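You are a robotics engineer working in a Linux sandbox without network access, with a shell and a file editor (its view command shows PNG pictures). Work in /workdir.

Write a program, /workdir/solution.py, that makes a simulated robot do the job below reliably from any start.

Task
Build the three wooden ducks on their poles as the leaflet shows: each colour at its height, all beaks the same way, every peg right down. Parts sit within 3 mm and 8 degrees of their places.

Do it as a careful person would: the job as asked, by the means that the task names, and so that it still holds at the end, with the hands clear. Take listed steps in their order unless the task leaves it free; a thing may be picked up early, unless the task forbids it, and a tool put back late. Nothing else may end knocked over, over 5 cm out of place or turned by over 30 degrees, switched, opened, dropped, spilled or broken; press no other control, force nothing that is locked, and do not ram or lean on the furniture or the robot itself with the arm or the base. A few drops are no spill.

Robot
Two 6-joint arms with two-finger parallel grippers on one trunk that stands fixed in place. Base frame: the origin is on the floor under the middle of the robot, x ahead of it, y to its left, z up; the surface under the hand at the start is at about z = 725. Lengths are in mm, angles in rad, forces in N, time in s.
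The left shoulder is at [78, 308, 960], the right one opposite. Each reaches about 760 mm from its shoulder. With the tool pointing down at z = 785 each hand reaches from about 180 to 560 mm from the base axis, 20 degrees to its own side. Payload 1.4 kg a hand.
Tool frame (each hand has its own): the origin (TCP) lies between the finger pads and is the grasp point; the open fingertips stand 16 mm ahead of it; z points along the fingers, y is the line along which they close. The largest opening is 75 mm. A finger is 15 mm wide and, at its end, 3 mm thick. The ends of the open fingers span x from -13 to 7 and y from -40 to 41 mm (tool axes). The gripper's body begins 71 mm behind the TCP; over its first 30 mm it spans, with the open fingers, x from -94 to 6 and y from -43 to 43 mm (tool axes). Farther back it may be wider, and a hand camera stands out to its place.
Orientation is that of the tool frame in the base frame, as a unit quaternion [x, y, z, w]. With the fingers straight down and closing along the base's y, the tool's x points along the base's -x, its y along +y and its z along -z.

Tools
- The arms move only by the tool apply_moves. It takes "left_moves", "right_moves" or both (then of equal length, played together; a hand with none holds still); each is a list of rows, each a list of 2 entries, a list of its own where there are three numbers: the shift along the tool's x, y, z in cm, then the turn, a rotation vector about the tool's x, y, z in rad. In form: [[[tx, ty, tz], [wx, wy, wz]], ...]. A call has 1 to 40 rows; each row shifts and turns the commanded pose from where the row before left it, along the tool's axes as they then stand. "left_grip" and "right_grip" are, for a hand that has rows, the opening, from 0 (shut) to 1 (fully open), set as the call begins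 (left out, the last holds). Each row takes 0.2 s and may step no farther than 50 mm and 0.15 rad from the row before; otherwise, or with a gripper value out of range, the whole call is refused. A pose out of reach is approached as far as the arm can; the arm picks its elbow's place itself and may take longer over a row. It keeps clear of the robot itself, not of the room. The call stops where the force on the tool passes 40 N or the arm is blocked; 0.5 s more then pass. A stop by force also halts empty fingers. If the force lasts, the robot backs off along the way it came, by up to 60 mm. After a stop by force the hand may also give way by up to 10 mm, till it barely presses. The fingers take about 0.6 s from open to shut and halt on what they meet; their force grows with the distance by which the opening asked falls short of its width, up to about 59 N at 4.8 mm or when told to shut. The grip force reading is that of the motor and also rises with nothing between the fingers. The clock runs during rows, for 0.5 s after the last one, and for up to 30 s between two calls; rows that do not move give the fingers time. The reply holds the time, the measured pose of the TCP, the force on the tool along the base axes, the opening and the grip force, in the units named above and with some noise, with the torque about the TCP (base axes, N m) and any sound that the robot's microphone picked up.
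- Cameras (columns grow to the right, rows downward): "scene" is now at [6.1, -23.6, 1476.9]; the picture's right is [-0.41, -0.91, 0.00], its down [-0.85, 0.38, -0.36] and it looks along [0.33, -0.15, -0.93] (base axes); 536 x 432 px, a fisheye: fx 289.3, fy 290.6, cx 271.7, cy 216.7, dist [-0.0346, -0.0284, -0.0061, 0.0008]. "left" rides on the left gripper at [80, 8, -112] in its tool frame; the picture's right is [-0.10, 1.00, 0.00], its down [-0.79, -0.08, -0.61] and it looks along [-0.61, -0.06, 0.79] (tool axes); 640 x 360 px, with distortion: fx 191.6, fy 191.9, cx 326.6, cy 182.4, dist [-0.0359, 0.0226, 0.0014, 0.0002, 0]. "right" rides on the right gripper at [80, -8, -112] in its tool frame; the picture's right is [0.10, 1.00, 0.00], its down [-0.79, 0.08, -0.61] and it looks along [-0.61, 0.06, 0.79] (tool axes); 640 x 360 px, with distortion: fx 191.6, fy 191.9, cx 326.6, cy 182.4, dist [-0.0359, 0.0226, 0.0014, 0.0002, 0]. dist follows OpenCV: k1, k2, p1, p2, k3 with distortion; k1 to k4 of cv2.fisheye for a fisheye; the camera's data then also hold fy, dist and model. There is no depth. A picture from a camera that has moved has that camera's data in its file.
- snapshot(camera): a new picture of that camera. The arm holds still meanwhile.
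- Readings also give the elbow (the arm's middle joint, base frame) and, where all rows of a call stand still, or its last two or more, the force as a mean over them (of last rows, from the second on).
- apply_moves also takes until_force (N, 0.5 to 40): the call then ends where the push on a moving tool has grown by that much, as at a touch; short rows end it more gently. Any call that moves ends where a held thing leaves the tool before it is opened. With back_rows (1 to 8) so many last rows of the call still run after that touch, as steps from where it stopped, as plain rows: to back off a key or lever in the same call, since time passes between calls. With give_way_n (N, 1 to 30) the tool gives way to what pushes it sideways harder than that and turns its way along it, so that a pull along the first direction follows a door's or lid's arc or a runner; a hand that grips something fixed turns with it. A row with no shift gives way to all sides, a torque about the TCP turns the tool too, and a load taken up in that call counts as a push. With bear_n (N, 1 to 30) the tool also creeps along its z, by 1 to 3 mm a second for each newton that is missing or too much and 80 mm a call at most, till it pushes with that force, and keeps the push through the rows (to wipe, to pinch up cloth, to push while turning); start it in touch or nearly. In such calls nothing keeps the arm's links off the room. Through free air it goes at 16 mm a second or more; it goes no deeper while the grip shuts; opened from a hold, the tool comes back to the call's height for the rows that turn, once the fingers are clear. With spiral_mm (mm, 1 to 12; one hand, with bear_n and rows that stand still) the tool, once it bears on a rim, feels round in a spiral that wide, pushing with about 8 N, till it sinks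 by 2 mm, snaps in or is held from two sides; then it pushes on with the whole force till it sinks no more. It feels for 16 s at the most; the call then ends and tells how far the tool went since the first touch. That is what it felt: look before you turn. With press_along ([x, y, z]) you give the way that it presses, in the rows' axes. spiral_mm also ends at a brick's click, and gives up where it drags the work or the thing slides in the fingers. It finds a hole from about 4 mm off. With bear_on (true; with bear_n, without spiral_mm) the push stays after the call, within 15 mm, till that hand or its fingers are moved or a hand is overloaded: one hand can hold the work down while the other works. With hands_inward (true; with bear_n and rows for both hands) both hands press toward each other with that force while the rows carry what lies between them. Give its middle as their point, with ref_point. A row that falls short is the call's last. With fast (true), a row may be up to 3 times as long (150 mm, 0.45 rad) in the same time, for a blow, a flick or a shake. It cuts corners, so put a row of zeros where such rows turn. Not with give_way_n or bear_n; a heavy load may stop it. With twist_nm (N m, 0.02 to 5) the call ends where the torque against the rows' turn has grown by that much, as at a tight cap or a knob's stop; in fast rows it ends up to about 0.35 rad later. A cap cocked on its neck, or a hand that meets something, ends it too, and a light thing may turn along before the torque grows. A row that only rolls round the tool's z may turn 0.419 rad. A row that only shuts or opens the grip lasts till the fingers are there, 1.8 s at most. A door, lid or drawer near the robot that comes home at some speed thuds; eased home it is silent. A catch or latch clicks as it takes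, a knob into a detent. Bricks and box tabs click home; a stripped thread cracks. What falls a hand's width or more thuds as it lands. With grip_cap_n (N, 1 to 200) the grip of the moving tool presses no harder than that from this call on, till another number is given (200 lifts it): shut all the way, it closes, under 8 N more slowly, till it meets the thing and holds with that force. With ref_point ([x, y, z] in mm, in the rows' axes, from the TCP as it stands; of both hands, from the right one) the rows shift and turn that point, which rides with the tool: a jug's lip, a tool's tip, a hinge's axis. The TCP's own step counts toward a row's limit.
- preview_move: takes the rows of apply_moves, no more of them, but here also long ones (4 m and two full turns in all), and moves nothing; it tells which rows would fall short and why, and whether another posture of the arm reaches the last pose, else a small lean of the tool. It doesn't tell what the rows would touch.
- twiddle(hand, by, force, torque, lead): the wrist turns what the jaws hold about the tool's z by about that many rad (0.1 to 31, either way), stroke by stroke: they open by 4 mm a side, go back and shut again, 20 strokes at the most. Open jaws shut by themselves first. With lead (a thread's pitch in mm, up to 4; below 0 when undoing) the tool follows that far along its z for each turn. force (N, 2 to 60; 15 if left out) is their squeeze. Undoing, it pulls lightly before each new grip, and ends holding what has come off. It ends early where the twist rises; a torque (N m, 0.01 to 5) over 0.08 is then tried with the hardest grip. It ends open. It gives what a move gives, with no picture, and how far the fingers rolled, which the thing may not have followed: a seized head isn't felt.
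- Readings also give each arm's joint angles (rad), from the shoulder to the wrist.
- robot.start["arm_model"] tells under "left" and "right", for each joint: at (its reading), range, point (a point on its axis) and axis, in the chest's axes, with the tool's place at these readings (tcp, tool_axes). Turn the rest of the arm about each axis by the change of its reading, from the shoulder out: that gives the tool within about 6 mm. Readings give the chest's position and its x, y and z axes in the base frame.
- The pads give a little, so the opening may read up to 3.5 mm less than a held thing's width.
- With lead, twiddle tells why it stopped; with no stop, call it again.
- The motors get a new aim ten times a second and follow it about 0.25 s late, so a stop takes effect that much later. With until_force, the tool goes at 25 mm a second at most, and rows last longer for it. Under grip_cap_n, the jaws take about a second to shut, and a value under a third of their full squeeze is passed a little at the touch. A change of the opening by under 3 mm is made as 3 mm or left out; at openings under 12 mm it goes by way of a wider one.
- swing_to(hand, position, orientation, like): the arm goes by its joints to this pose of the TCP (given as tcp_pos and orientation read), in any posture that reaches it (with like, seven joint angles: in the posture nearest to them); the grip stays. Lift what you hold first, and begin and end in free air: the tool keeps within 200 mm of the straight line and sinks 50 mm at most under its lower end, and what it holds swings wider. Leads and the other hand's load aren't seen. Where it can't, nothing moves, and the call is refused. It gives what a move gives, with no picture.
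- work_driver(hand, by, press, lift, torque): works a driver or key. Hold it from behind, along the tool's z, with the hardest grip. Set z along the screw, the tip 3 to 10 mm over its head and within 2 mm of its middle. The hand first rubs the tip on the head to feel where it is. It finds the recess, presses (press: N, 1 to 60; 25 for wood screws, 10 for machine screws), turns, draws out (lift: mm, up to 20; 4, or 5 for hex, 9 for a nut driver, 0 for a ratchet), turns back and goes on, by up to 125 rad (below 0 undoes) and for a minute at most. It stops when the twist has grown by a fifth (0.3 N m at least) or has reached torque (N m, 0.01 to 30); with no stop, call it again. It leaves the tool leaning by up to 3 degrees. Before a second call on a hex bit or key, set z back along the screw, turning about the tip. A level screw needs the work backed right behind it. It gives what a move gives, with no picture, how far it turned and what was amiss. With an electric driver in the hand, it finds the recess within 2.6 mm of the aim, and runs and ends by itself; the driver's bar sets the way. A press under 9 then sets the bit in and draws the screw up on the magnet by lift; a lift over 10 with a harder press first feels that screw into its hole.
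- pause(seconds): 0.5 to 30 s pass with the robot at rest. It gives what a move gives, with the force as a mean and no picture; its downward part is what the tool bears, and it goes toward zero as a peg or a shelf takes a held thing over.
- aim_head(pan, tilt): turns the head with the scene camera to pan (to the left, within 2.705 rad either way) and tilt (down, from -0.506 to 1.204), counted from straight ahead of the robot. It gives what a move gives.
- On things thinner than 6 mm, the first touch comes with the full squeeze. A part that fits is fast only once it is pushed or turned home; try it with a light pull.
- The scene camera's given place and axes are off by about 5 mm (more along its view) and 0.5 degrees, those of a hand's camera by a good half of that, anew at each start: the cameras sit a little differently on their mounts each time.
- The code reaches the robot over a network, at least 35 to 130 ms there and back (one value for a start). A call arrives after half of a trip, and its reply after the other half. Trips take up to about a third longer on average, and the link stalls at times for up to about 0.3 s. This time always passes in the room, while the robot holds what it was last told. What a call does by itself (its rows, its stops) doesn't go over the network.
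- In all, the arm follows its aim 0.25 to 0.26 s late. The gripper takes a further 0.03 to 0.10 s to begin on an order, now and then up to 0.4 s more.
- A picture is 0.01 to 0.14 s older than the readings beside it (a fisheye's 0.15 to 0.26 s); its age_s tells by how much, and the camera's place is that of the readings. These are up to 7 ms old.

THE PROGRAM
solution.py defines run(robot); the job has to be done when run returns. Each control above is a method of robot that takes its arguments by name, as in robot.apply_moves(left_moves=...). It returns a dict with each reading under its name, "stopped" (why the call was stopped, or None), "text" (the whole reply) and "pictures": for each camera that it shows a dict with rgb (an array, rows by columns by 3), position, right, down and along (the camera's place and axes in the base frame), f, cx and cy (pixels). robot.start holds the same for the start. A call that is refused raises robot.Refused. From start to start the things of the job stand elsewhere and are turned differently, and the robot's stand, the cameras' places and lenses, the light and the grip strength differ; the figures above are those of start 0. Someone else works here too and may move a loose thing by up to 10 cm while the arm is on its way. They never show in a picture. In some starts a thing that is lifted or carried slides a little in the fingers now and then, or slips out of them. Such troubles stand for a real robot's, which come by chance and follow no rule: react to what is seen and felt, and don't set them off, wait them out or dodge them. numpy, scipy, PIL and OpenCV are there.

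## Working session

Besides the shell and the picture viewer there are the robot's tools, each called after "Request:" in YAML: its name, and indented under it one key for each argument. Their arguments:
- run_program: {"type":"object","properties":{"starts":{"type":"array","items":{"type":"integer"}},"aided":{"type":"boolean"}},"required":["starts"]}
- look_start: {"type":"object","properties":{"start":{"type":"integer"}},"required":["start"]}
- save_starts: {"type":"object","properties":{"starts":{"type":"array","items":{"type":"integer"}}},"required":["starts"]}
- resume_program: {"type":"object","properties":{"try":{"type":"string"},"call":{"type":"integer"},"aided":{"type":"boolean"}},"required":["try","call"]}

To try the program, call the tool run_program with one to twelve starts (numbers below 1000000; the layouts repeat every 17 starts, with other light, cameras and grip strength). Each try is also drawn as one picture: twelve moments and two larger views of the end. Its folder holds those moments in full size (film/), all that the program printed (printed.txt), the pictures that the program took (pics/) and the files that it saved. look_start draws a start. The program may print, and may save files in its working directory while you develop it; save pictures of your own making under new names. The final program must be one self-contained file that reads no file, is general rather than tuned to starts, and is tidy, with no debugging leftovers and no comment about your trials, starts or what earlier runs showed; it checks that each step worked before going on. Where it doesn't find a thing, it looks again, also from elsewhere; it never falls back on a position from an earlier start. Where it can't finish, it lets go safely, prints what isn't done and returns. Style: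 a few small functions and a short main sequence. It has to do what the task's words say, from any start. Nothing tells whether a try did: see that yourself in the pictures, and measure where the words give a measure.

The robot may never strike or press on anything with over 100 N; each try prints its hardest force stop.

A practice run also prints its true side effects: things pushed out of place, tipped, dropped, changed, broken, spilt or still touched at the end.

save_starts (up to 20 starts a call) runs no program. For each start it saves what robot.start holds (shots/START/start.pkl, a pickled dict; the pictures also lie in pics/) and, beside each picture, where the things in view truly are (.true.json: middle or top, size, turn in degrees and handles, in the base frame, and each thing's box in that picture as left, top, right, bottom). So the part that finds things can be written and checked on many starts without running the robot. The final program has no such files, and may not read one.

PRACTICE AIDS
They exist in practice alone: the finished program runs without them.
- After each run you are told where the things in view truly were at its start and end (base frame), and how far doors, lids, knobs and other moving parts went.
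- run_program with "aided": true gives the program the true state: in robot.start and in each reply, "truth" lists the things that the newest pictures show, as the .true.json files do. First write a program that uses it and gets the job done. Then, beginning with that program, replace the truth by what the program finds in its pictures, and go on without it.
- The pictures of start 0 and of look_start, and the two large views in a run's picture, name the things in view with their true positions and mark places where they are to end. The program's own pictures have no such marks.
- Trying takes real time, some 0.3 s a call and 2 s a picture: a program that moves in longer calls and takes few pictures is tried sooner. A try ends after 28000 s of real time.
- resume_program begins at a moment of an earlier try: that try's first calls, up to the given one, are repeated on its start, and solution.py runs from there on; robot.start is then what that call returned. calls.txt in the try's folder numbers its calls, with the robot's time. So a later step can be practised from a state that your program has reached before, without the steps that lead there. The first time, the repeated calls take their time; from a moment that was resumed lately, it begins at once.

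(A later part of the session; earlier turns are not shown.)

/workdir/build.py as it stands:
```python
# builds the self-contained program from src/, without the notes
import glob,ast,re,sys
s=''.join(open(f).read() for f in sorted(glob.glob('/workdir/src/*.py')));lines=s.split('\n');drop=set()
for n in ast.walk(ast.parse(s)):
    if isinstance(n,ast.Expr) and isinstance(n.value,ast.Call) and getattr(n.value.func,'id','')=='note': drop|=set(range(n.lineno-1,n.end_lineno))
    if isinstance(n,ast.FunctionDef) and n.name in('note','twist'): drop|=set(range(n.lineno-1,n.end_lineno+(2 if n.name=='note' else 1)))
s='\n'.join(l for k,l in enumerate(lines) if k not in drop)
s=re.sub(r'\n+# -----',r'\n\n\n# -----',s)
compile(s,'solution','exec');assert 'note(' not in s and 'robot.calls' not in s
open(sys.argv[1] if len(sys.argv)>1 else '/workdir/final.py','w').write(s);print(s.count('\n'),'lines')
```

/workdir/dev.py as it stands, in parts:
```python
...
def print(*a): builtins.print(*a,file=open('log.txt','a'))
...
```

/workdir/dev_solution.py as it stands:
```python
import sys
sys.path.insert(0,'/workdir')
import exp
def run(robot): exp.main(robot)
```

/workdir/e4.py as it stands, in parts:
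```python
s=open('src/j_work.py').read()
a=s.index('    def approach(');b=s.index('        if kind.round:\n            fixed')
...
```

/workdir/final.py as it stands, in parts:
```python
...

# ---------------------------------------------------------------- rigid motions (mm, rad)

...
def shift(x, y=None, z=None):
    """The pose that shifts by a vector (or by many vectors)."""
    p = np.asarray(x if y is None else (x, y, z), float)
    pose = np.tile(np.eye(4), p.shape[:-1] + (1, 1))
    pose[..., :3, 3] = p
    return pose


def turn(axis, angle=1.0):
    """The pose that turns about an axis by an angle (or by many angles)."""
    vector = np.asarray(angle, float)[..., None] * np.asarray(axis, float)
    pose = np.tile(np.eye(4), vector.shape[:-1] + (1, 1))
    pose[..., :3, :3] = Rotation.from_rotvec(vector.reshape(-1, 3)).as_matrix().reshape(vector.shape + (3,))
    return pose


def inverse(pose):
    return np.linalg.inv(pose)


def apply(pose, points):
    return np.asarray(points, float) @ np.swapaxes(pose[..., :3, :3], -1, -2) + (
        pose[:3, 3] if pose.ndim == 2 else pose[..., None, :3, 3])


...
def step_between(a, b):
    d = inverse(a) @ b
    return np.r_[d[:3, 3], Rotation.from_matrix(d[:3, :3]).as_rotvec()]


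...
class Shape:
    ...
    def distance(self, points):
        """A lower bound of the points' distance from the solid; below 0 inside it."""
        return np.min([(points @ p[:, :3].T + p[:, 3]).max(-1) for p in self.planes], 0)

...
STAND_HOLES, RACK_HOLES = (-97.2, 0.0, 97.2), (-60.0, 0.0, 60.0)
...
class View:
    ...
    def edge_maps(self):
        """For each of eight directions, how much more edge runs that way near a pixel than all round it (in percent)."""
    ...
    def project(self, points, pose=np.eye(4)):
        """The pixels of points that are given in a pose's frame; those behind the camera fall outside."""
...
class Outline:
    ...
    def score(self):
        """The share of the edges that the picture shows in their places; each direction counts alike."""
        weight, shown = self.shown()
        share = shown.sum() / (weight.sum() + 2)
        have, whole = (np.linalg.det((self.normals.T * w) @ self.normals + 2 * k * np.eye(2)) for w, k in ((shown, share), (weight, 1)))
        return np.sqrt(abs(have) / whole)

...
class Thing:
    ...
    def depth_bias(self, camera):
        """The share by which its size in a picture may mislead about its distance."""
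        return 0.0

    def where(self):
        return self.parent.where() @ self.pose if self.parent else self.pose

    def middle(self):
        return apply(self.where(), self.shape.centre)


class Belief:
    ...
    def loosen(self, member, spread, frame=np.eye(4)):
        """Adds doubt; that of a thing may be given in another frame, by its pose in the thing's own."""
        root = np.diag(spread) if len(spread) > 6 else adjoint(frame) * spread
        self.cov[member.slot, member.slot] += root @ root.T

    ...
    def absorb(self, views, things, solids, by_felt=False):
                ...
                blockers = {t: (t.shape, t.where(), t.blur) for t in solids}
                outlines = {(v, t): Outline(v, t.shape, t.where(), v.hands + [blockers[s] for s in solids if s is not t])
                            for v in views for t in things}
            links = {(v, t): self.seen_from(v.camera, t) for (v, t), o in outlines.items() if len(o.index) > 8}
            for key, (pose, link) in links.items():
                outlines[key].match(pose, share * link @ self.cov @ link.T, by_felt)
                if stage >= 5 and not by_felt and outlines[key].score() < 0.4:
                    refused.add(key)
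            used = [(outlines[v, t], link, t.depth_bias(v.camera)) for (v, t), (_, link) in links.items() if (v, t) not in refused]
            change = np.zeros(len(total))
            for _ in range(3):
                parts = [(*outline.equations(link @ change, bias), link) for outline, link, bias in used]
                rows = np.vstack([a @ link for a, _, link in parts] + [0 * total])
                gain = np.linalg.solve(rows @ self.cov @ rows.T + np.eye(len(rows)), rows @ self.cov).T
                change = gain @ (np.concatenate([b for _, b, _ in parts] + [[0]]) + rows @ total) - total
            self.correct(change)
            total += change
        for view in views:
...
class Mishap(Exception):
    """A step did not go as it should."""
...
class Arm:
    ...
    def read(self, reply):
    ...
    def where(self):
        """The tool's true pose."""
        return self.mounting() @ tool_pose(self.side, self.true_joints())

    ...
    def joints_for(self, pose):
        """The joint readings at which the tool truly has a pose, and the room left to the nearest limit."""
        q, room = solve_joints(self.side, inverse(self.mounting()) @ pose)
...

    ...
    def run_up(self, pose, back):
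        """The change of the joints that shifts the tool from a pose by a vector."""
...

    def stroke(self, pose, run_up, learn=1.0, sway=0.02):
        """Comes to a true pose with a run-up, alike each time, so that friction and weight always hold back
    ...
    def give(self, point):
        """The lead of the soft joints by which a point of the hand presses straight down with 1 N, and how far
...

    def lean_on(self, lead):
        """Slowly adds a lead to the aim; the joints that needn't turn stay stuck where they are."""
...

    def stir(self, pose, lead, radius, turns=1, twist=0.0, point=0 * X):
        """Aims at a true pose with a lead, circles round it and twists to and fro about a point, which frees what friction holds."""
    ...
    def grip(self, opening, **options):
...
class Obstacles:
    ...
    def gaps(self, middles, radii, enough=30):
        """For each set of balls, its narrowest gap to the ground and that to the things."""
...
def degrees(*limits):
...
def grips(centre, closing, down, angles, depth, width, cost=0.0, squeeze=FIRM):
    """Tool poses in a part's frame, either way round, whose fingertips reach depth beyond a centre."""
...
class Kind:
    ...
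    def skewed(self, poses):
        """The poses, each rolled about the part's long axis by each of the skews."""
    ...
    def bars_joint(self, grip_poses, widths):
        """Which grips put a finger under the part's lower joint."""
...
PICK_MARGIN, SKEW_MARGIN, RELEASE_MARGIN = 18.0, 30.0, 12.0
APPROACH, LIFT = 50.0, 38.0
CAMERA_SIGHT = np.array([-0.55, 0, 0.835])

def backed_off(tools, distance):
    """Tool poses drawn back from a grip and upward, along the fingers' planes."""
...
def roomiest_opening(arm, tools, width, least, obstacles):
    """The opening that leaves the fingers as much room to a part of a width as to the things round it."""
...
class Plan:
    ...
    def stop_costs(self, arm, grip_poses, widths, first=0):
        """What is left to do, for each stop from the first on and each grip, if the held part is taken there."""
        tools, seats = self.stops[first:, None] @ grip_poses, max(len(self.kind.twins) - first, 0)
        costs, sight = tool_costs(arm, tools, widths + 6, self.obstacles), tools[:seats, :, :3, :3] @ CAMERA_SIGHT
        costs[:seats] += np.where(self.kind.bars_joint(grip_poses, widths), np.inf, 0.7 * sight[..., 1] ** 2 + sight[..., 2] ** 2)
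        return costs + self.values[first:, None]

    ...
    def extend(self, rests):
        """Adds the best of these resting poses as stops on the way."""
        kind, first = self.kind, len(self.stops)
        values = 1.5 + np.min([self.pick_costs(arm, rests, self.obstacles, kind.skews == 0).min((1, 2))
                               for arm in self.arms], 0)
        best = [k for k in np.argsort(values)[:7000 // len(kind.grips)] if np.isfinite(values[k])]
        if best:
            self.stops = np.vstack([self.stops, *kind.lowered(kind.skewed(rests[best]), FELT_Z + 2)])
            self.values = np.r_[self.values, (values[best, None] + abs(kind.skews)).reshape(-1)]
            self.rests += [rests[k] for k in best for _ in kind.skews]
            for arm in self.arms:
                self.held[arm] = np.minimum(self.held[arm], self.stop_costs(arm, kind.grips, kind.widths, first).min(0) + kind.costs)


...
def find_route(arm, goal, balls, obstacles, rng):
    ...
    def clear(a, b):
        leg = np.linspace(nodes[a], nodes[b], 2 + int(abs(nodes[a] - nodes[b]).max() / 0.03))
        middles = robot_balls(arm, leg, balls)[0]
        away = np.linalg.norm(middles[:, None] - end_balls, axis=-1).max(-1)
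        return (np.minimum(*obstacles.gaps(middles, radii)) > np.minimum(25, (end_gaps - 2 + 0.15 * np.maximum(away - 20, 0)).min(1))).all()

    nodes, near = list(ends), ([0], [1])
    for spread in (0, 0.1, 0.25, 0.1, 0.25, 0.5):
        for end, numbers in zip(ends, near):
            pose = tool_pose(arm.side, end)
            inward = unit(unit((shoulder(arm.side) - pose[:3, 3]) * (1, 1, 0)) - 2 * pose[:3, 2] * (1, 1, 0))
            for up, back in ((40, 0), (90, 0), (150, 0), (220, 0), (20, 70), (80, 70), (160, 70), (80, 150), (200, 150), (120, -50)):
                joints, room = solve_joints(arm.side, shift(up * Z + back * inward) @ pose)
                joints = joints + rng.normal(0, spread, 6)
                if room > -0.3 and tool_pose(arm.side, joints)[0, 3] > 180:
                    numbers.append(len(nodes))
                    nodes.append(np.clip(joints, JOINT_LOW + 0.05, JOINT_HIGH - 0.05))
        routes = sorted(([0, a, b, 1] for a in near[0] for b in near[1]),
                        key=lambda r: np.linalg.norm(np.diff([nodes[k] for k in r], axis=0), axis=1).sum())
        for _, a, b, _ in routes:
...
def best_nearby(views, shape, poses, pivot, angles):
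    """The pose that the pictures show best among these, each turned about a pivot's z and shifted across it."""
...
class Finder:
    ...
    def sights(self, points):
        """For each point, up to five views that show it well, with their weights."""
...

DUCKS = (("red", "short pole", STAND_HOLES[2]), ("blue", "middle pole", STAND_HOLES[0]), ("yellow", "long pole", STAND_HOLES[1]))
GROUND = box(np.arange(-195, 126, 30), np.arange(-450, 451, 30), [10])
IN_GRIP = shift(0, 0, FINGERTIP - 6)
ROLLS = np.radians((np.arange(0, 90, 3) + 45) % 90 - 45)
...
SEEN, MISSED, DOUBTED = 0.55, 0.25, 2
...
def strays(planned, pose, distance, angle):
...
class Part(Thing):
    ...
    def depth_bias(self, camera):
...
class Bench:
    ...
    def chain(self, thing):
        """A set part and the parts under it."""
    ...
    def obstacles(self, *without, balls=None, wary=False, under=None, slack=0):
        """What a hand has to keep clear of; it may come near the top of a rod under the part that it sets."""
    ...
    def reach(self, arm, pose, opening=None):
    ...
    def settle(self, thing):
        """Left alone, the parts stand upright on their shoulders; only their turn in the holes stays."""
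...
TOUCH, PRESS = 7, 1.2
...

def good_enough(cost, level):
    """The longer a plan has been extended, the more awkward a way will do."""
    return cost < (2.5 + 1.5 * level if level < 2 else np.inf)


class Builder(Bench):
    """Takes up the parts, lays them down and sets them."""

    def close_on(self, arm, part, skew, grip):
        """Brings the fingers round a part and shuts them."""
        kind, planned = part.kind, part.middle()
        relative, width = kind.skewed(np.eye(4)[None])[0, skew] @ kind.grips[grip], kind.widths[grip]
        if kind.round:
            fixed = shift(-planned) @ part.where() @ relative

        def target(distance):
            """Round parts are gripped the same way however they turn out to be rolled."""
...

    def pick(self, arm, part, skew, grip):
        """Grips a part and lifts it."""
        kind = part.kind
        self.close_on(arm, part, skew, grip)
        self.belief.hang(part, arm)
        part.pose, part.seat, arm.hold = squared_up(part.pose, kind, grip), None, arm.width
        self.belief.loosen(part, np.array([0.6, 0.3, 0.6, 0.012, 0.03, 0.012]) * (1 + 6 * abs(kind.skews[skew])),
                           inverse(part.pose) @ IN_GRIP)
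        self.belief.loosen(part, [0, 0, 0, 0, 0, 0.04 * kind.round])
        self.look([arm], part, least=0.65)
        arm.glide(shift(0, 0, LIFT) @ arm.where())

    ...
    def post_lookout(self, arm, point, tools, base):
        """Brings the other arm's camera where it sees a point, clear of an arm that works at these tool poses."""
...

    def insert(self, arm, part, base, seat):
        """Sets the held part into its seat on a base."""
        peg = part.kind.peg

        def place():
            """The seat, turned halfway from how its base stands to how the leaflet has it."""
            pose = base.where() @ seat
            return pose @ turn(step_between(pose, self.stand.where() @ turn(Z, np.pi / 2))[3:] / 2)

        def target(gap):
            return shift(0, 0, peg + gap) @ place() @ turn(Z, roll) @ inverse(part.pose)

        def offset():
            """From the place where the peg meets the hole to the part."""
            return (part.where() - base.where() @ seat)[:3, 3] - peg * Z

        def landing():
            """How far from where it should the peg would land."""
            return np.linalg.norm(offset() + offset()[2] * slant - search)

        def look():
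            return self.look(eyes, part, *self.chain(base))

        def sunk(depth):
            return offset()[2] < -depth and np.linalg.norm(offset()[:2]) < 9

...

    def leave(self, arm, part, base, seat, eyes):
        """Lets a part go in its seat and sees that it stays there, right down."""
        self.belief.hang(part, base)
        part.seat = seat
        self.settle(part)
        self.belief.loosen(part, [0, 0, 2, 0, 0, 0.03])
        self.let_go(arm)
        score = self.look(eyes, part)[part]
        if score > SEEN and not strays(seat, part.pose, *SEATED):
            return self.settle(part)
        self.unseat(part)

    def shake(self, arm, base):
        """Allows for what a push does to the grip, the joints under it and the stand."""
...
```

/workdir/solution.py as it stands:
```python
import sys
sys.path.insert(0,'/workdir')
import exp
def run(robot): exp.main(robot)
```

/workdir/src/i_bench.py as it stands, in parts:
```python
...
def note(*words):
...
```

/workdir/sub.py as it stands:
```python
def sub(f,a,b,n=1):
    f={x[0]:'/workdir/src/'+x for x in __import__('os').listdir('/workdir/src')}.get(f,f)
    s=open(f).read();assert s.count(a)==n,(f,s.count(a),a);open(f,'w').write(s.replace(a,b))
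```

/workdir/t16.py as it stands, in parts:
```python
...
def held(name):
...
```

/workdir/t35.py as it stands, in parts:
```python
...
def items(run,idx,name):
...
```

```bash
cd /workdir && cat src/h_find.py; python3 build.py final.py; python3 - <<'E'
import ast,collections
src=open('/workdir/final.py').read();t=ast.parse(src)
loads=collections.Counter(n.id for n in ast.walk(t) if isinstance(n,ast.Name) and isinstance(n.ctx,ast.Load))
attrs=collections.Counter(n.attr for n in ast.walk(t) if isinstance(n,ast.Attribute) and isinstance(n.ctx,ast.Load))
for n in ast.walk(t):
    if isinstance(n,(ast.FunctionDef,ast.ClassDef)) and not loads[n.name] and not attrs[n.name]: print('unused def',n.name)
    if isinstance(n,ast.Attribute) and isinstance(n.ctx,ast.Store) and not attrs[n.attr]: print('unused attr',n.attr)
for n in t.body:
    if isinstance(n,ast.Assign):
        for m in ast.walk(n):
            if isinstance(m,ast.Name) and isinstance(m.ctx,ast.Store) and not loads[m.id]: print('unused global',m.id)
for f in ast.walk(t):
    if isinstance(f,ast.FunctionDef):
        st={m.id for m in ast.walk(f) if isinstance(m,ast.Name) and isinstance(m.ctx,ast.Store)}|{a.arg for a in f.args.args}
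        ld={m.id for m in ast.walk(f) if isinstance(m,ast.Name) and isinstance(m.ctx,ast.Load)}
        if st-ld-{'_','self'}: print(f.name,'unused',st-ld-{'_','self'})
        if f.end_lineno-f.lineno>35: print('long',f.name,f.end_lineno-f.lineno)
print(max(len(l) for l in src.split('\n')),sum(len(l)>130 for l in src.split('\n')))
E
```

```text
# ---------------------------------------------------------------- finding things in pictures

def find_block(view, level, shape, within=None):
    """The pose of the felt, as the green block in a picture, or of a block that covers the felt's green."""
    grid = np.stack(np.broadcast_arrays(np.arange(150, 900, 4.0), np.arange(-750, 750, 4.0)[:, None], level), -1)
    pixels = view.project(grid)
    green = view.sample(view.green, pixels)
    mask = (ramp(green - np.percentile(green, 90), -0.05, -0.015) - 0.5) * view.shows(pixels)
    if within is not None:
        mask = -mask * (abs(apply(inverse(within), grid)[..., :2]) < FELT.high[:2] - 10).all(-1)
    half = 4.0 * np.arange(-(shape.radius // 4) - 1, shape.radius // 4 + 2)
    window, best = np.stack(np.broadcast_arrays(half, half[:, None], 0), -1), (-np.inf, None)
    for yaw in degrees(-45, 46, 3):
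        inside = (shape.high[:2] - abs(apply(turn(Z, -yaw), window)[..., :2])).min(-1)
        kernel = ramp(inside, -6, 10)
        match = cv2.filter2D(mask, -1, kernel / kernel.sum(), borderType=cv2.BORDER_CONSTANT)
        if match.max() > best[0]:
            best = match.max(), shift(*grid.reshape(-1, 3)[match.argmax(), :2], FELT_Z) @ turn(Z, yaw)
    return best[1] if best[0] > -0.05 else None


TINTS = (("felt", 0, 0), ("white", 0.2, 0.09), ("wood", 0.2, -0.17), ("wood", 0.35, -0.15), ("wood", 0.48, -0.3),
         ("orange or shaded wood", 0.64, -0.58), ("yellow", 0.4, -0.72), ("red", 0.95, 0), ("blue", -0.12, 0.5))
CELL = box(np.arange(-8.75, 10, 2.5), np.arange(-8.75, 10, 2.5), [0])


def tint_maps(view, felt, tints):
    """Where a picture has each of these tints, judged by red and blue over green as against the felt's."""
    pixels = view.project(box(range(-130, 131, 10), range(-390, 391, 10), [0]), felt)
    colours = view.sample(view.image, pixels[view.shows(pixels) & (view.sample(view.green, pixels) > 0)])
    logs = np.log(view.image + 3) - np.log((np.median(colours, 0) if len(colours) else (92, 107, 86)) + np.array(3))
    nearest = cdist((logs[..., ::2] - logs[..., 1:2]).reshape(-1, 2), [row[1:] for row in TINTS]).argmin(1)
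    return [np.array([tint in row[0] for row in TINTS], np.uint8)[nearest].reshape(logs.shape[:2]) * 255 for tint in tints]


def sweep(view, shape, poses, shifts, count=32):
    """How well a picture shows a shape's outline at each of the poses, moved by each of the small shifts."""
    eyes = apply(inverse(poses), view.pose[None, :3, 3])[:, 0]
    front1, front2 = (eyes @ n.T > (shape.point * n).sum(1) for n in (shape.n1, shape.n2))
    lengths = np.sqrt(abs((shape.along ** 2).sum(1) - (unit(eyes - shape.centre) @ shape.along.T) ** 2))
    lengthwise = abs(unit(shape.along)[:, (shape.high - shape.low).argmax()]) > 0.9
    shares = np.cumsum(lengths * (front1 != front2) * np.where(lengthwise, 0.5, 1), 1)
    index = np.array([np.searchsorted(row, (np.arange(count) + 0.5) / count * row[-1]) for row in shares])
    points = apply(poses, shape.point[index])
    pixels = view.project(points)
    tangent = view.project(apply(poses, shape.point[index] + shape.along[index])) - pixels
    way = np.round(np.arctan2(tangent[..., 1], tangent[..., 0]) * 8 / np.pi).astype(np.int32) % 8
    slopes = np.stack([pixels] + [view.project(points + axis) - pixels for axis in (X, Y, Z)], -1).clip(-1e4, 1e4).astype(np.float32)
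    moved = slopes.reshape(-1, 4) @ np.c_[np.ones(len(shifts)), shifts].T.astype(np.float32) + 0.5
    columns, rows = np.moveaxis(moved.astype(np.int32).reshape(len(poses), count, 2, -1), 2, 0)
    _, height, width = view.edge_maps.shape
    return view.edge_maps.take((way[..., None] * height + rows.clip(0, height - 1)) * width + columns.clip(0, width - 1)).mean(1) / 100


def patches(plane, xs, ys):
    """Frames of small patches that cover a rectangle in a plane."""
    return plane @ shift(box(np.arange(*xs, 20), np.arange(*ys, 20), [0]))


def slopes_round(shape, pose, angles):
    """Patches that slope down from the edges of a block's top."""
    places = []
    for side, angle in itertools.product(range(4), angles):
        out, along = shape.high[:2] if side % 2 == 0 else shape.high[1::-1]
        edge = pose @ turn(Z, side * np.pi / 2) @ shift(out, 0, shape.high[2])
        places.append(patches(edge @ turn(Y, angle), (-10, 31), (-along, along + 10)))
    return np.vstack(places)


def resting_places(felt, blocks, falls):
    """Patches on which a part may lie: the felt, the table and the board's edge; near a fall also the blocks."""
    table = patches(shift(0, 0, TABLE_Z - FELT_Z), (-230, 190), (-490, 491))
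    places = [patches(felt, (-140, 141), (-400, 401)), felt @ table[(abs(table[:, :2, 3]) > BOARD.high[:2] - 10).any(1)],
              slopes_round(BOARD, felt, (0.2, 0.4))]
    for block in blocks:
        x, y, z = block.shape.high
        more = np.vstack([patches(block.where() @ shift(z * Z), (8 - x, x), (8 - y, y)),
                          slopes_round(block.shape, block.where(), (0.25, 0.45, 0.65, 0.9))])
        places.append(more[(cdist(more[:, :2, 3], falls[:, :2]) < 110).any(1)])
    return np.vstack(places)


def best_nearby(views, shape, poses, pivot, angles):
    """The pose that the pictures show best among these, each turned about a pivot's z and shifted across it."""
    steps = np.arange(-12, 12.1, 1.5)
    shifts, turns = box(steps, steps, [0]) @ pivot[:3, :3].T, np.tile(abs(angles), len(poses))
    poses = np.vstack([pivot @ turn(Z, angles) @ inverse(pivot) @ pose for pose in poses])
    scores = sum(sweep(view, shape, poses, shifts, 64) for view in views)
    scores -= 0.03 * turns[:, None] + 0.002 * np.linalg.norm(shifts, axis=1)
    best = np.unravel_index(scores.argmax(), scores.shape)
    return shift(shifts[best[1]]) @ poses[best[0]]


def peg_fit(view, shape, pose, blockers):
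    """How well a picture shows the edges of a rod's square pegs."""
    outline = Outline(view, shape, pose, blockers, pegs_only=True)
    if len(outline.index) < 3:
        return 0
    outline.match(pose, np.zeros((6, 6)))
    return outline.length @ (outline.found * np.exp(-2 * outline.offset ** 2)) / (outline.length.sum() + 10)


def distance_from(things, points):
    return np.min([t.shape.distance(apply(inverse(t.where()), points)) for t in things], 0)


class Finder:
    """Seeks a part in pictures that were taken from known places, past the things that are known."""

    def __init__(self, views, felt, things, part):
        self.views, self.things, self.kind = views, things + [Thing("board", BOARD, felt)], part.kind
        self.tints = {view: tint_maps(view, felt, part.tints) for view in views}
        self.core, self.tip = ((piece + piece.mean(0)) / 2 for piece in (part.shape.pieces[0], part.shape.pieces[-1]))

    def sights(self, points):
        """For each point, up to five views that show it well, with their weights."""
        blockers = [(t.shape, t.where(), 3) for t in self.things]
        weights = np.array([view.clear(points, blockers + view.hands) * view.shows(view.project(points), 15)
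                            * ramp(np.linalg.norm(points - view.pose[:3, 3], axis=1), 520, 200) for view in self.views])
        return [{self.views[k]: column[k] for k in np.argsort(-column)[:5] if column[k] > 0} for column in weights.T]

    def tinted(self, sights, points, which=0):
        """The share of the views in which points have the part's main tint, or that of its tip."""
        return np.average([v.sample(self.tints[v][which], v.project(points)) / 255 for v in sights], 0, list(sights.values()))

    def best_on(self, poses, shifts, sights):
        """The score of the best of these poses with one of these shifts, and that pose."""
        scores, weight = 0, 0.3
        for (view, share), least in zip(sights.items(), (0.05, 0.14, 0.17, 0.17, 0.17)):
            scores, weight = scores + share * sweep(view, self.kind.shape, poses, shifts), weight + share
            if scores.max() / weight < least:
                return 0, None
        scores *= ramp(self.tinted(sights, apply(poses, self.tip.mean(0)[None]) + shifts, 1), -0.5, 0.5) / weight
        best = np.unravel_index(scores.argmax(), scores.shape)
        return scores.max(), shift(shifts[best[1]]) @ poses[best[0]]

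    def guesses(self, places):
        """Rough poses, best first, in which the part may lie on these patches; no more than three at a spot."""
        kind, found, middles = self.kind, [], []
        for lying in kind.lies:
            poses = kind.lowered(lying @ shift(-kind.shape.centre), 0)
            spots = apply(places, apply(poses[0], kind.shape.centre)[None])[:, 0]
            for place, spot, sights, taken in zip(places, spots, self.sights(spots), distance_from(self.things, spots) < -8):
                shifts = CELL @ place[:3, :3].T
                if len(sights) > 1 and not taken and (tinted := self.tinted(sights, spot + shifts) > 0.5).any():
                    found.append(self.best_on(place @ poses, shifts[tinted], sights))
        for score, pose in sorted(found, key=lambda row: -row[0]):
            if score and sum(np.linalg.norm(apply(pose, kind.shape.centre) - m) < 25 for m in middles) < 3:
                middles.append(apply(pose, kind.shape.centre))
                yield pose

    def flipped(self, pose):
        """The rough pose in which the part would look much the same if it lay the other way up."""
        middle = apply(pose, self.kind.shape.centre)
        return best_nearby(self.sights(middle[None])[0], self.kind.shape, pose @ self.kind.flips[-1:], shift(middle), degrees(-30, 31, 3))

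    def refine(self, pose):
        """Fits a rough pose to the pictures; gives how well they then show the part, and the pose."""
        shape, belief = self.kind.shape, Belief()
        sights, thing = self.sights(apply(pose, shape.centre[None]))[0], Thing("guess", shape, pose)
        if len(sights) < 2:
            return 0, pose
        belief.reset(thing, [1.5, 1.5, 1.5, 0.07, 0.07, 0.07], shift(shape.centre))
        views = [copy.copy(view) for view in sights]
        for view in views:
            view.camera = Thing("camera", None, view.pose)
            belief.reset(view.camera, [0.3, 0.3, 0.3, 0.002, 0.002, 0.002])
        edges = np.nan_to_num(agreement(belief.absorb(views, [thing], self.things)[thing]))
        core, tip = (self.tinted(sights, apply(thing.pose, p), k).mean() for k, p in enumerate((self.core, self.tip)))
        return edges * ramp(core, 0.3, 0.7) * ramp(tip, -0.3, 0.3), thing.pose

    def fits_in(self, pose, things):
        """Whether the part has room at a pose."""
        points = np.vstack([self.core, self.tip, np.linspace(self.core.min(0), self.core.max(0), 9)])
        solid = (abs(points[:, :2]).max(1) > PEG_WIDTH / 2 + 1) | (points[:, 2] > self.kind.peg + 1)
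        return distance_from(self.things + things, apply(pose, points[solid])).min() > 0.5
1884 lines
unused def run
depth_bias unused {'camera'}
long close_on 42
long insert 71
140 11
```

```bash
cd /workdir && python3 - <<'E'
from sub import sub
s=open('src/j_work.py').read()
a=s.index('    def insert(self, arm, part, base, seat):');b=s.index('    def leave(self, arm, part, base, seat, eyes):')
s=s[:a]+'''    def insert(self, arm, part, base, seat):
        """Sets the held part into its seat on a base; where the peg misses, it tries a little aside or turned."""
        job = Insertion(self, arm, part, base, seat)
        job.approach()
        for attempt, roll in enumerate((0, 0, 0, 0.15, -0.15, 0)):
            job.roll, job.aside = roll, self.rng.normal(0, 0.25 * max(attempt - 1, 0), 3) * (1, 1, 0)
            job.hover(attempt)
            job.feel_for_hole()
            scores = job.press_home()
            if job.sunk(job.peg * (0.4 if min(scores[part], scores[base]) > SEEN else 0.6)):
                return self.leave(arm, part, base, seat, job.eyes)
            arm.lean_on(1.6 * job.run_up)
            job.verify(scores)
        self.belief.loosen(part, [1, 1, 1, 0.01, 0.01, 0.05])
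        self.belief.loosen(self.stand, [1, 1, 0, 0, 0, 0.01])
        raise Mishap(f"the {part.name} does not go in")

'''+s[b:]
a=s.index('class Builder(Bench):')
s=s[:a]+'''class Insertion:
    """A held part on its way into its seat on a base, watched by the cameras of both hands (eyes).

    roll and aside: how far from the seat it is aimed; give: the lead by which it presses with 1 N; drift: how far
    that moves it in free air; slant: the way by which it comes down, per mm of height."""

    def __init__(self, builder, arm, part, base, seat):
        self.builder, self.arm, self.part, self.base, self.seat = builder, arm, part, base, seat
        self.peg, self.roll, self.aside, self.eyes = part.kind.peg, 0, 0 * X, [arm]
        self.give = self.drift = self.slant = self.run_up = None
        self.goal = self.place() @ inverse(part.pose)

    def place(self):
        """The seat, turned halfway from how its base stands to how the leaflet has it."""
        pose = self.base.where() @ self.seat
        return pose @ turn(step_between(pose, self.builder.stand.where() @ turn(Z, np.pi / 2))[3:] / 2)

    def target(self, gap):
        """The tool's pose at which the peg is a gap above the hole."""
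        return shift(self.aside + (self.peg + gap) * Z) @ self.place() @ turn(Z, self.roll) @ inverse(self.part.pose)

    def offset(self):
        """From the place where the peg meets the hole to the part."""
        return (self.part.where() - self.base.where() @ self.seat)[:3, 3] - self.peg * Z

    def twist(self):
        return np.degrees(step_between(self.base.where() @ self.seat, self.part.where())[3:])

    def landing(self):
        """How far from where it should the peg would land."""
        return np.linalg.norm(self.offset() + self.offset()[2] * self.slant - self.aside)

    def sunk(self, depth):
        return self.offset()[2] < -depth and np.linalg.norm(self.offset()[:2]) < 9

    def look(self):
        return self.builder.look(self.eyes, self.part, *self.builder.chain(self.base))

    def verify(self, scores):
        part, base = self.part, self.base
        if scores[part] < 0.4 or scores[base] < MISSED:
            base.misses, part.misses = DOUBTED * (scores[base] < MISSED), part.misses + 1
            raise Mishap(f"the {part.name} or its seat is not where it should be")
        if strays(self.goal, self.place() @ inverse(part.pose), 10, 0.17):
            raise Mishap(f"the {part.name} has slid in the fingers, or its seat has moved")

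    def approach(self):
        """Brings the part over its seat, and the other camera to the side of it."""
        arm, peg = self.arm, self.peg
        arm.tried.append(self.goal)
        self.builder.reach(arm, self.target(LIFT - peg))
        tools = [self.target(3), self.target(-peg), self.target(45), backed_off(self.target(-peg), APPROACH)]
        self.eyes = self.builder.post_lookout(arm, self.place()[:3, 3], tools, self.base)
        self.verify(self.look())
        self.give, self.drift = arm.give(apply(self.part.where(), 0 * X))
        self.slant, self.run_up = self.drift / -self.drift[2], self.give * 14 / self.drift[2]
        note("  drift", self.drift)
        arm.stroke(shift(-14 * self.slant) @ self.target(0), self.run_up)
        self.verify(self.look())

    def hover(self, attempt):
        """Brings the peg just over the hole, till the cameras see that it would land in it."""
        self.builder.settle(self.base)
        for k in range(8):
            self.arm.stroke(shift(-3.5 * self.slant) @ self.target(0), self.run_up, 0.6 if attempt + k < 2 else 0.35)
            if self.landing() < 0.7 + 0.1 * k and self.offset()[2] > 0.5:
                self.verify(self.look())
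                if self.landing() < 0.8 + 0.1 * k:
                    break
        note("  hover", k, self.offset(), self.offset() + self.offset()[2] * self.slant, self.twist())

    def feel_for_hole(self):
        """Lands the peg lightly and stirs it till it sinks."""
        self.arm.lean_on(self.give * (PRESS + self.offset()[2] / -self.drift[2]))
        note("    lean", self.offset())
        for radius, wiggle in ((2, 0), (3, 0.03), (3, 0.06)):
            if not self.sunk(3.5):
                caught = wiggle > 0 and self.sunk(0.9) and self.base is self.builder.stand
                self.arm.stir(self.target(0), self.give * PRESS * (1 + caught), radius / (1 + caught), 1 + caught,
                              wiggle + 0.02 * caught, self.place()[:3, 3])
                note("    stir", self.offset())

    def press_home(self):
        """Presses a peg that has sunk right down; tells how well the pictures then show each thing."""
        for depth in (3.5, 2.5, 2.5):
            if self.sunk(depth):
                self.arm.stir(self.target(-self.peg), self.give * PRESS, 1.5, 2)
                note("  pressed", self.offset())
                self.arm.stir(self.arm.where(), self.give * 0.2, 1)
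            self.builder.shake(self.arm, self.base)
            scores = self.look()
            note("  seat", self.offset(), self.twist())
            if self.sunk(0.65 * self.peg) or not self.sunk(2.5):
                break
        return scores


'''+s[a:]
a=s.index('    def close_on(self, arm, part, skew, grip):');b=s.index('    def pick(self, arm, part, skew, grip):')
s=s[:a]+'''    def reach_round(self, arm, part, target, opening):
        """Brings the open fingers round a part, watching it on the way; target gives the tool's pose at a distance."""
        def look():
            if self.look([arm], part)[part] < MISSED:
                part.misses = DOUBTED
                raise Mishap(f"the {part.name} is not where it was")
            if strays(goal, target(0), 6, 0.2):
                raise Mishap(f"the {part.name} has moved")

        goal = target(0)
        arm.tried.append(goal)
        self.reach(arm, target(APPROACH), opening)
        look()
        back = arm.run_up(target(0), (target(25) - target(0))[:3, 3])
        arm.stroke(target(22), back, 0.8, 0.01)
        look()
        for attempt in range(5):
            arm.stroke(target(0), back, 0.6, 0.01)
            look()
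            miss = np.linalg.norm(step_between(target(0) @ IN_GRIP, arm.where() @ IN_GRIP)[:3])
            note("  grasp miss", step_between(target(0) @ IN_GRIP, arm.where() @ IN_GRIP) * (1, 1, 1, 57, 57, 57))
            if miss < 2.0 + attempt / 2 + 1.2 * (part.kind.round and abs(part.where()[2, 2]) > 0.9):
                return
            if miss > 12:
                break
        raise Mishap(f"the fingers did not get to the {part.name}")

    def close_on(self, arm, part, skew, grip):
        """Brings the fingers round a part and shuts them."""
        kind, width, target = part.kind, part.kind.widths[grip], grip_target(part, skew, grip)
        least = width + PICK_MARGIN + SKEW_MARGIN * abs(kind.skews[skew])
        tools = np.array([target(0), target(25), target(APPROACH)])
        self.reach_round(arm, part, target, roomiest_opening(arm, tools, width, least, self.obstacles(part)))
        arm.grip(0, grip_cap_n=TOUCH)
        arm.grip(0, grip_cap_n=int(kind.squeezes[grip]))
        note("  width", arm.width, width)
        if not -4.5 < arm.width - width < 2.5:
            part.misses = DOUBTED
            arm.grip(width + PICK_MARGIN)
            raise Mishap(f"the fingers did not close on the {part.name}")

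'''+s[b:]
a=s.index('def good_enough(cost, level):')
s=s[:a]+'''def grip_target(part, skew, grip):
    """Gives the tool's pose at a distance from a grip on a part, wherever the part is then believed to be.
    A round part is gripped the same way however it turns out to be rolled."""
    kind, planned = part.kind, shift(-part.middle()) @ part.where()
    relative = kind.skewed(np.eye(4)[None])[0, skew] @ kind.grips[grip]

    def target(distance):
        if not kind.round:
            return backed_off(part.where() @ relative, distance)
        swing = Rotation.align_vectors([part.where()[:3, 2]], [planned[:3, 2]])[0].as_rotvec()
        return backed_off(shift(part.middle()) @ turn(swing) @ planned @ relative, distance)

    return target


'''+s[a:]
open('src/j_work.py','w').write(s)
s=open('src/a_geom.py').read()
s='''"""Builds three wooden ducks on their poles: first the poles, then the bodies, the necks and the heads.

The head's camera finds the board and the stand, and the hands' cameras find the parts by their colours and outlines.
A Kalman filter fits the known shapes to every picture, and so also learns by how much the arms' readings are off.
Each part is picked up, laid down and gripped anew where its seat can't be reached otherwise, and eased into its
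hole while the other hand's camera watches from the side. Every step is checked in the pictures; a part that has been
moved or has slipped is sought again. At the end each duck is looked over. Lengths are in mm and angles in rad.
"""
'''+s
open('src/a_geom.py','w').write(s)
sub('a','rigid motions (mm, rad)','rigid motions')
E
python3 build.py final.py && grep -n "twist" final.py; awk 'length>128{print FILENAME": "FNR": "length}' src/*.py
```

```text
1934 lines
677:    def stir(self, pose, lead, radius, turns=1, twist=0.0, point=0 * X):
678:        """Aims at a true pose with a lead, circles round it and twists to and fro about a point, which frees what friction holds."""
682:        path = self.joints_for(shift(circles + point) @ turn(Z, twist * np.sin(2 * np.pi * share[:, 0])) @ shift(-point) @ pose)[0]
src/c_view.py: 133: 136
src/d_map.py: 108: 131
src/e_arm.py: 143: 133
src/e_arm.py: 147: 131
src/g_plan.py: 149: 130
src/g_plan.py: 179: 133
src/g_plan.py: 244: 140
src/g_plan.py: 251: 133
src/h_find.py: 49: 133
src/h_find.py: 53: 135
src/h_find.py: 156: 138
src/i_bench.py: 4: 129
src/i_bench.py: 178: 139
src/j_work.py: 293: 134
src/j_work.py: 322: 155
src/j_work.py: 347: 130
```

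```bash
cd /workdir && python3 - <<'E'
from sub import sub
sub('c','''        have, whole = (np.linalg.det((self.normals.T * w) @ self.normals + 2 * k * np.eye(2)) for w, k in ((shown, share), (weight, 1)))''',
'''        have, whole = (np.linalg.det((self.normals.T * w) @ self.normals + 2 * k * np.eye(2))
                       for w, k in ((shown, share), (weight, 1)))''')
sub('d','''            used = [(outlines[v, t], link, t.depth_bias(v.camera)) for (v, t), (_, link) in links.items() if (v, t) not in refused]''',
'''            used = [(outlines[v, t], link, t.depth_bias(v.camera))
                    for (v, t), (_, link) in links.items() if (v, t) not in refused]''')
sub('e','''        """Aims at a true pose with a lead, circles round it and twists to and fro about a point, which frees what friction holds."""''',
'''        """Aims at a true pose with a lead, circles round it and twists to and fro about a point,
        which frees what friction holds."""''')
sub('e','''        path = self.joints_for(shift(circles + point) @ turn(Z, twist * np.sin(2 * np.pi * share[:, 0])) @ shift(-point) @ pose)[0]''',
'''        twists = turn(Z, twist * np.sin(2 * np.pi * share[:, 0]))
        path = self.joints_for(shift(circles + point) @ twists @ shift(-point) @ pose)[0]''')
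sub('g','''        costs[:seats] += np.where(self.kind.bars_joint(grip_poses, widths), np.inf, 0.7 * sight[..., 1] ** 2 + sight[..., 2] ** 2)''',
'''        askance = 0.7 * sight[..., 1] ** 2 + sight[..., 2] ** 2
        costs[:seats] += np.where(self.kind.bars_joint(grip_poses, widths), np.inf, askance)''')
sub('g','''                self.held[arm] = np.minimum(self.held[arm], self.stop_costs(arm, kind.grips, kind.widths, first).min(0) + kind.costs)''',
'''                by_new_stops = self.stop_costs(arm, kind.grips, kind.widths, first).min(0) + kind.costs
                self.held[arm] = np.minimum(self.held[arm], by_new_stops)''')
sub('g','''        return (np.minimum(*obstacles.gaps(middles, radii)) > np.minimum(25, (end_gaps - 2 + 0.15 * np.maximum(away - 20, 0)).min(1))).all()''',
'''        needed = np.minimum(25, (end_gaps - 2 + 0.15 * np.maximum(away - 20, 0)).min(1))
        return (np.minimum(*obstacles.gaps(middles, radii)) > needed).all()''')
sub('g','''            for up, back in ((40, 0), (90, 0), (150, 0), (220, 0), (20, 70), (80, 70), (160, 70), (80, 150), (200, 150), (120, -50)):''',
'''            for up, back in DETOURS:''')
sub('g','''CAMERA_SIGHT = np''','''DETOURS = (40, 0), (90, 0), (150, 0), (220, 0), (20, 70), (80, 70), (160, 70), (80, 150), (200, 150), (120, -50)
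CAMERA_SIGHT = np''')
sub('h','''    slopes = np.stack([pixels] + [view.project(points + axis) - pixels for axis in (X, Y, Z)], -1).clip(-1e4, 1e4).astype(np.float32)
    moved = slopes.reshape(-1, 4) @''','''    slopes = np.stack([pixels] + [view.project(points + axis) - pixels for axis in (X, Y, Z)], -1).clip(-1e4, 1e4)
    moved = slopes.astype(np.float32).reshape(-1, 4) @''')
sub('h','''    return view.edge_maps.take((way[..., None] * height + rows.clip(0, height - 1)) * width + columns.clip(0, width - 1)).mean(1) / 100''',
'''    cells = (way[..., None] * height + rows.clip(0, height - 1)) * width + columns.clip(0, width - 1)
    return view.edge_maps.take(cells).mean(1) / 100''')
sub('h','''        return best_nearby(self.sights(middle[None])[0], self.kind.shape, pose @ self.kind.flips[-1:], shift(middle), degrees(-30, 31, 3))''',
'''        return best_nearby(self.sights(middle[None])[0], self.kind.shape, pose @ self.kind.flips[-1:],
                           shift(middle), degrees(-30, 31, 3))''')
sub('i','''DUCKS = (("red", "short pole", STAND_HOLES[2]), ("blue", "middle pole", STAND_HOLES[0]), ("yellow", "long pole", STAND_HOLES[1]))''',
'''DUCKS = (("red", "short pole", STAND_HOLES[2]),
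         ("blue", "middle pole", STAND_HOLES[0]),
         ("yellow", "long pole", STAND_HOLES[1]))''')
E
python3 build.py final.py; awk 'length>126{print FNR": "$0}' final.py; cp dev_solution.py solution.py; python3 -c "import exp"; df -h /workdir | tail -1; du -sh runs
```

```text
1946 lines
131:     return q, np.min([(q - JOINT_LOW).min(-1), (JOINT_HIGH - q).min(-1), (upper + fore - span) / 100, (folded - 100) / 100], 0)
1297:         return np.vstack([hand_balls(arm.side, max(arm.width, opening))] + [shape_balls(p.shape, p.pose) for p in self.on(arm)])
1517:             self.check([t for t in self.things() if t.misses >= DOUBTED and t not in self.racks and t.parent not in self.arms])
1858:             if self.felt.pose is not None and min(self.obstacles().gaps(*robot_balls(arm, arm.joints, self.carried(arm)))) < 10:
1866:         return [p for p in self.parts if p.name == "head" and p.seat is not None and strays(self.place_of(p), p.where(), *PLACED)]
/dev/vda        252G   21G   61G  25% /
19G	runs
```

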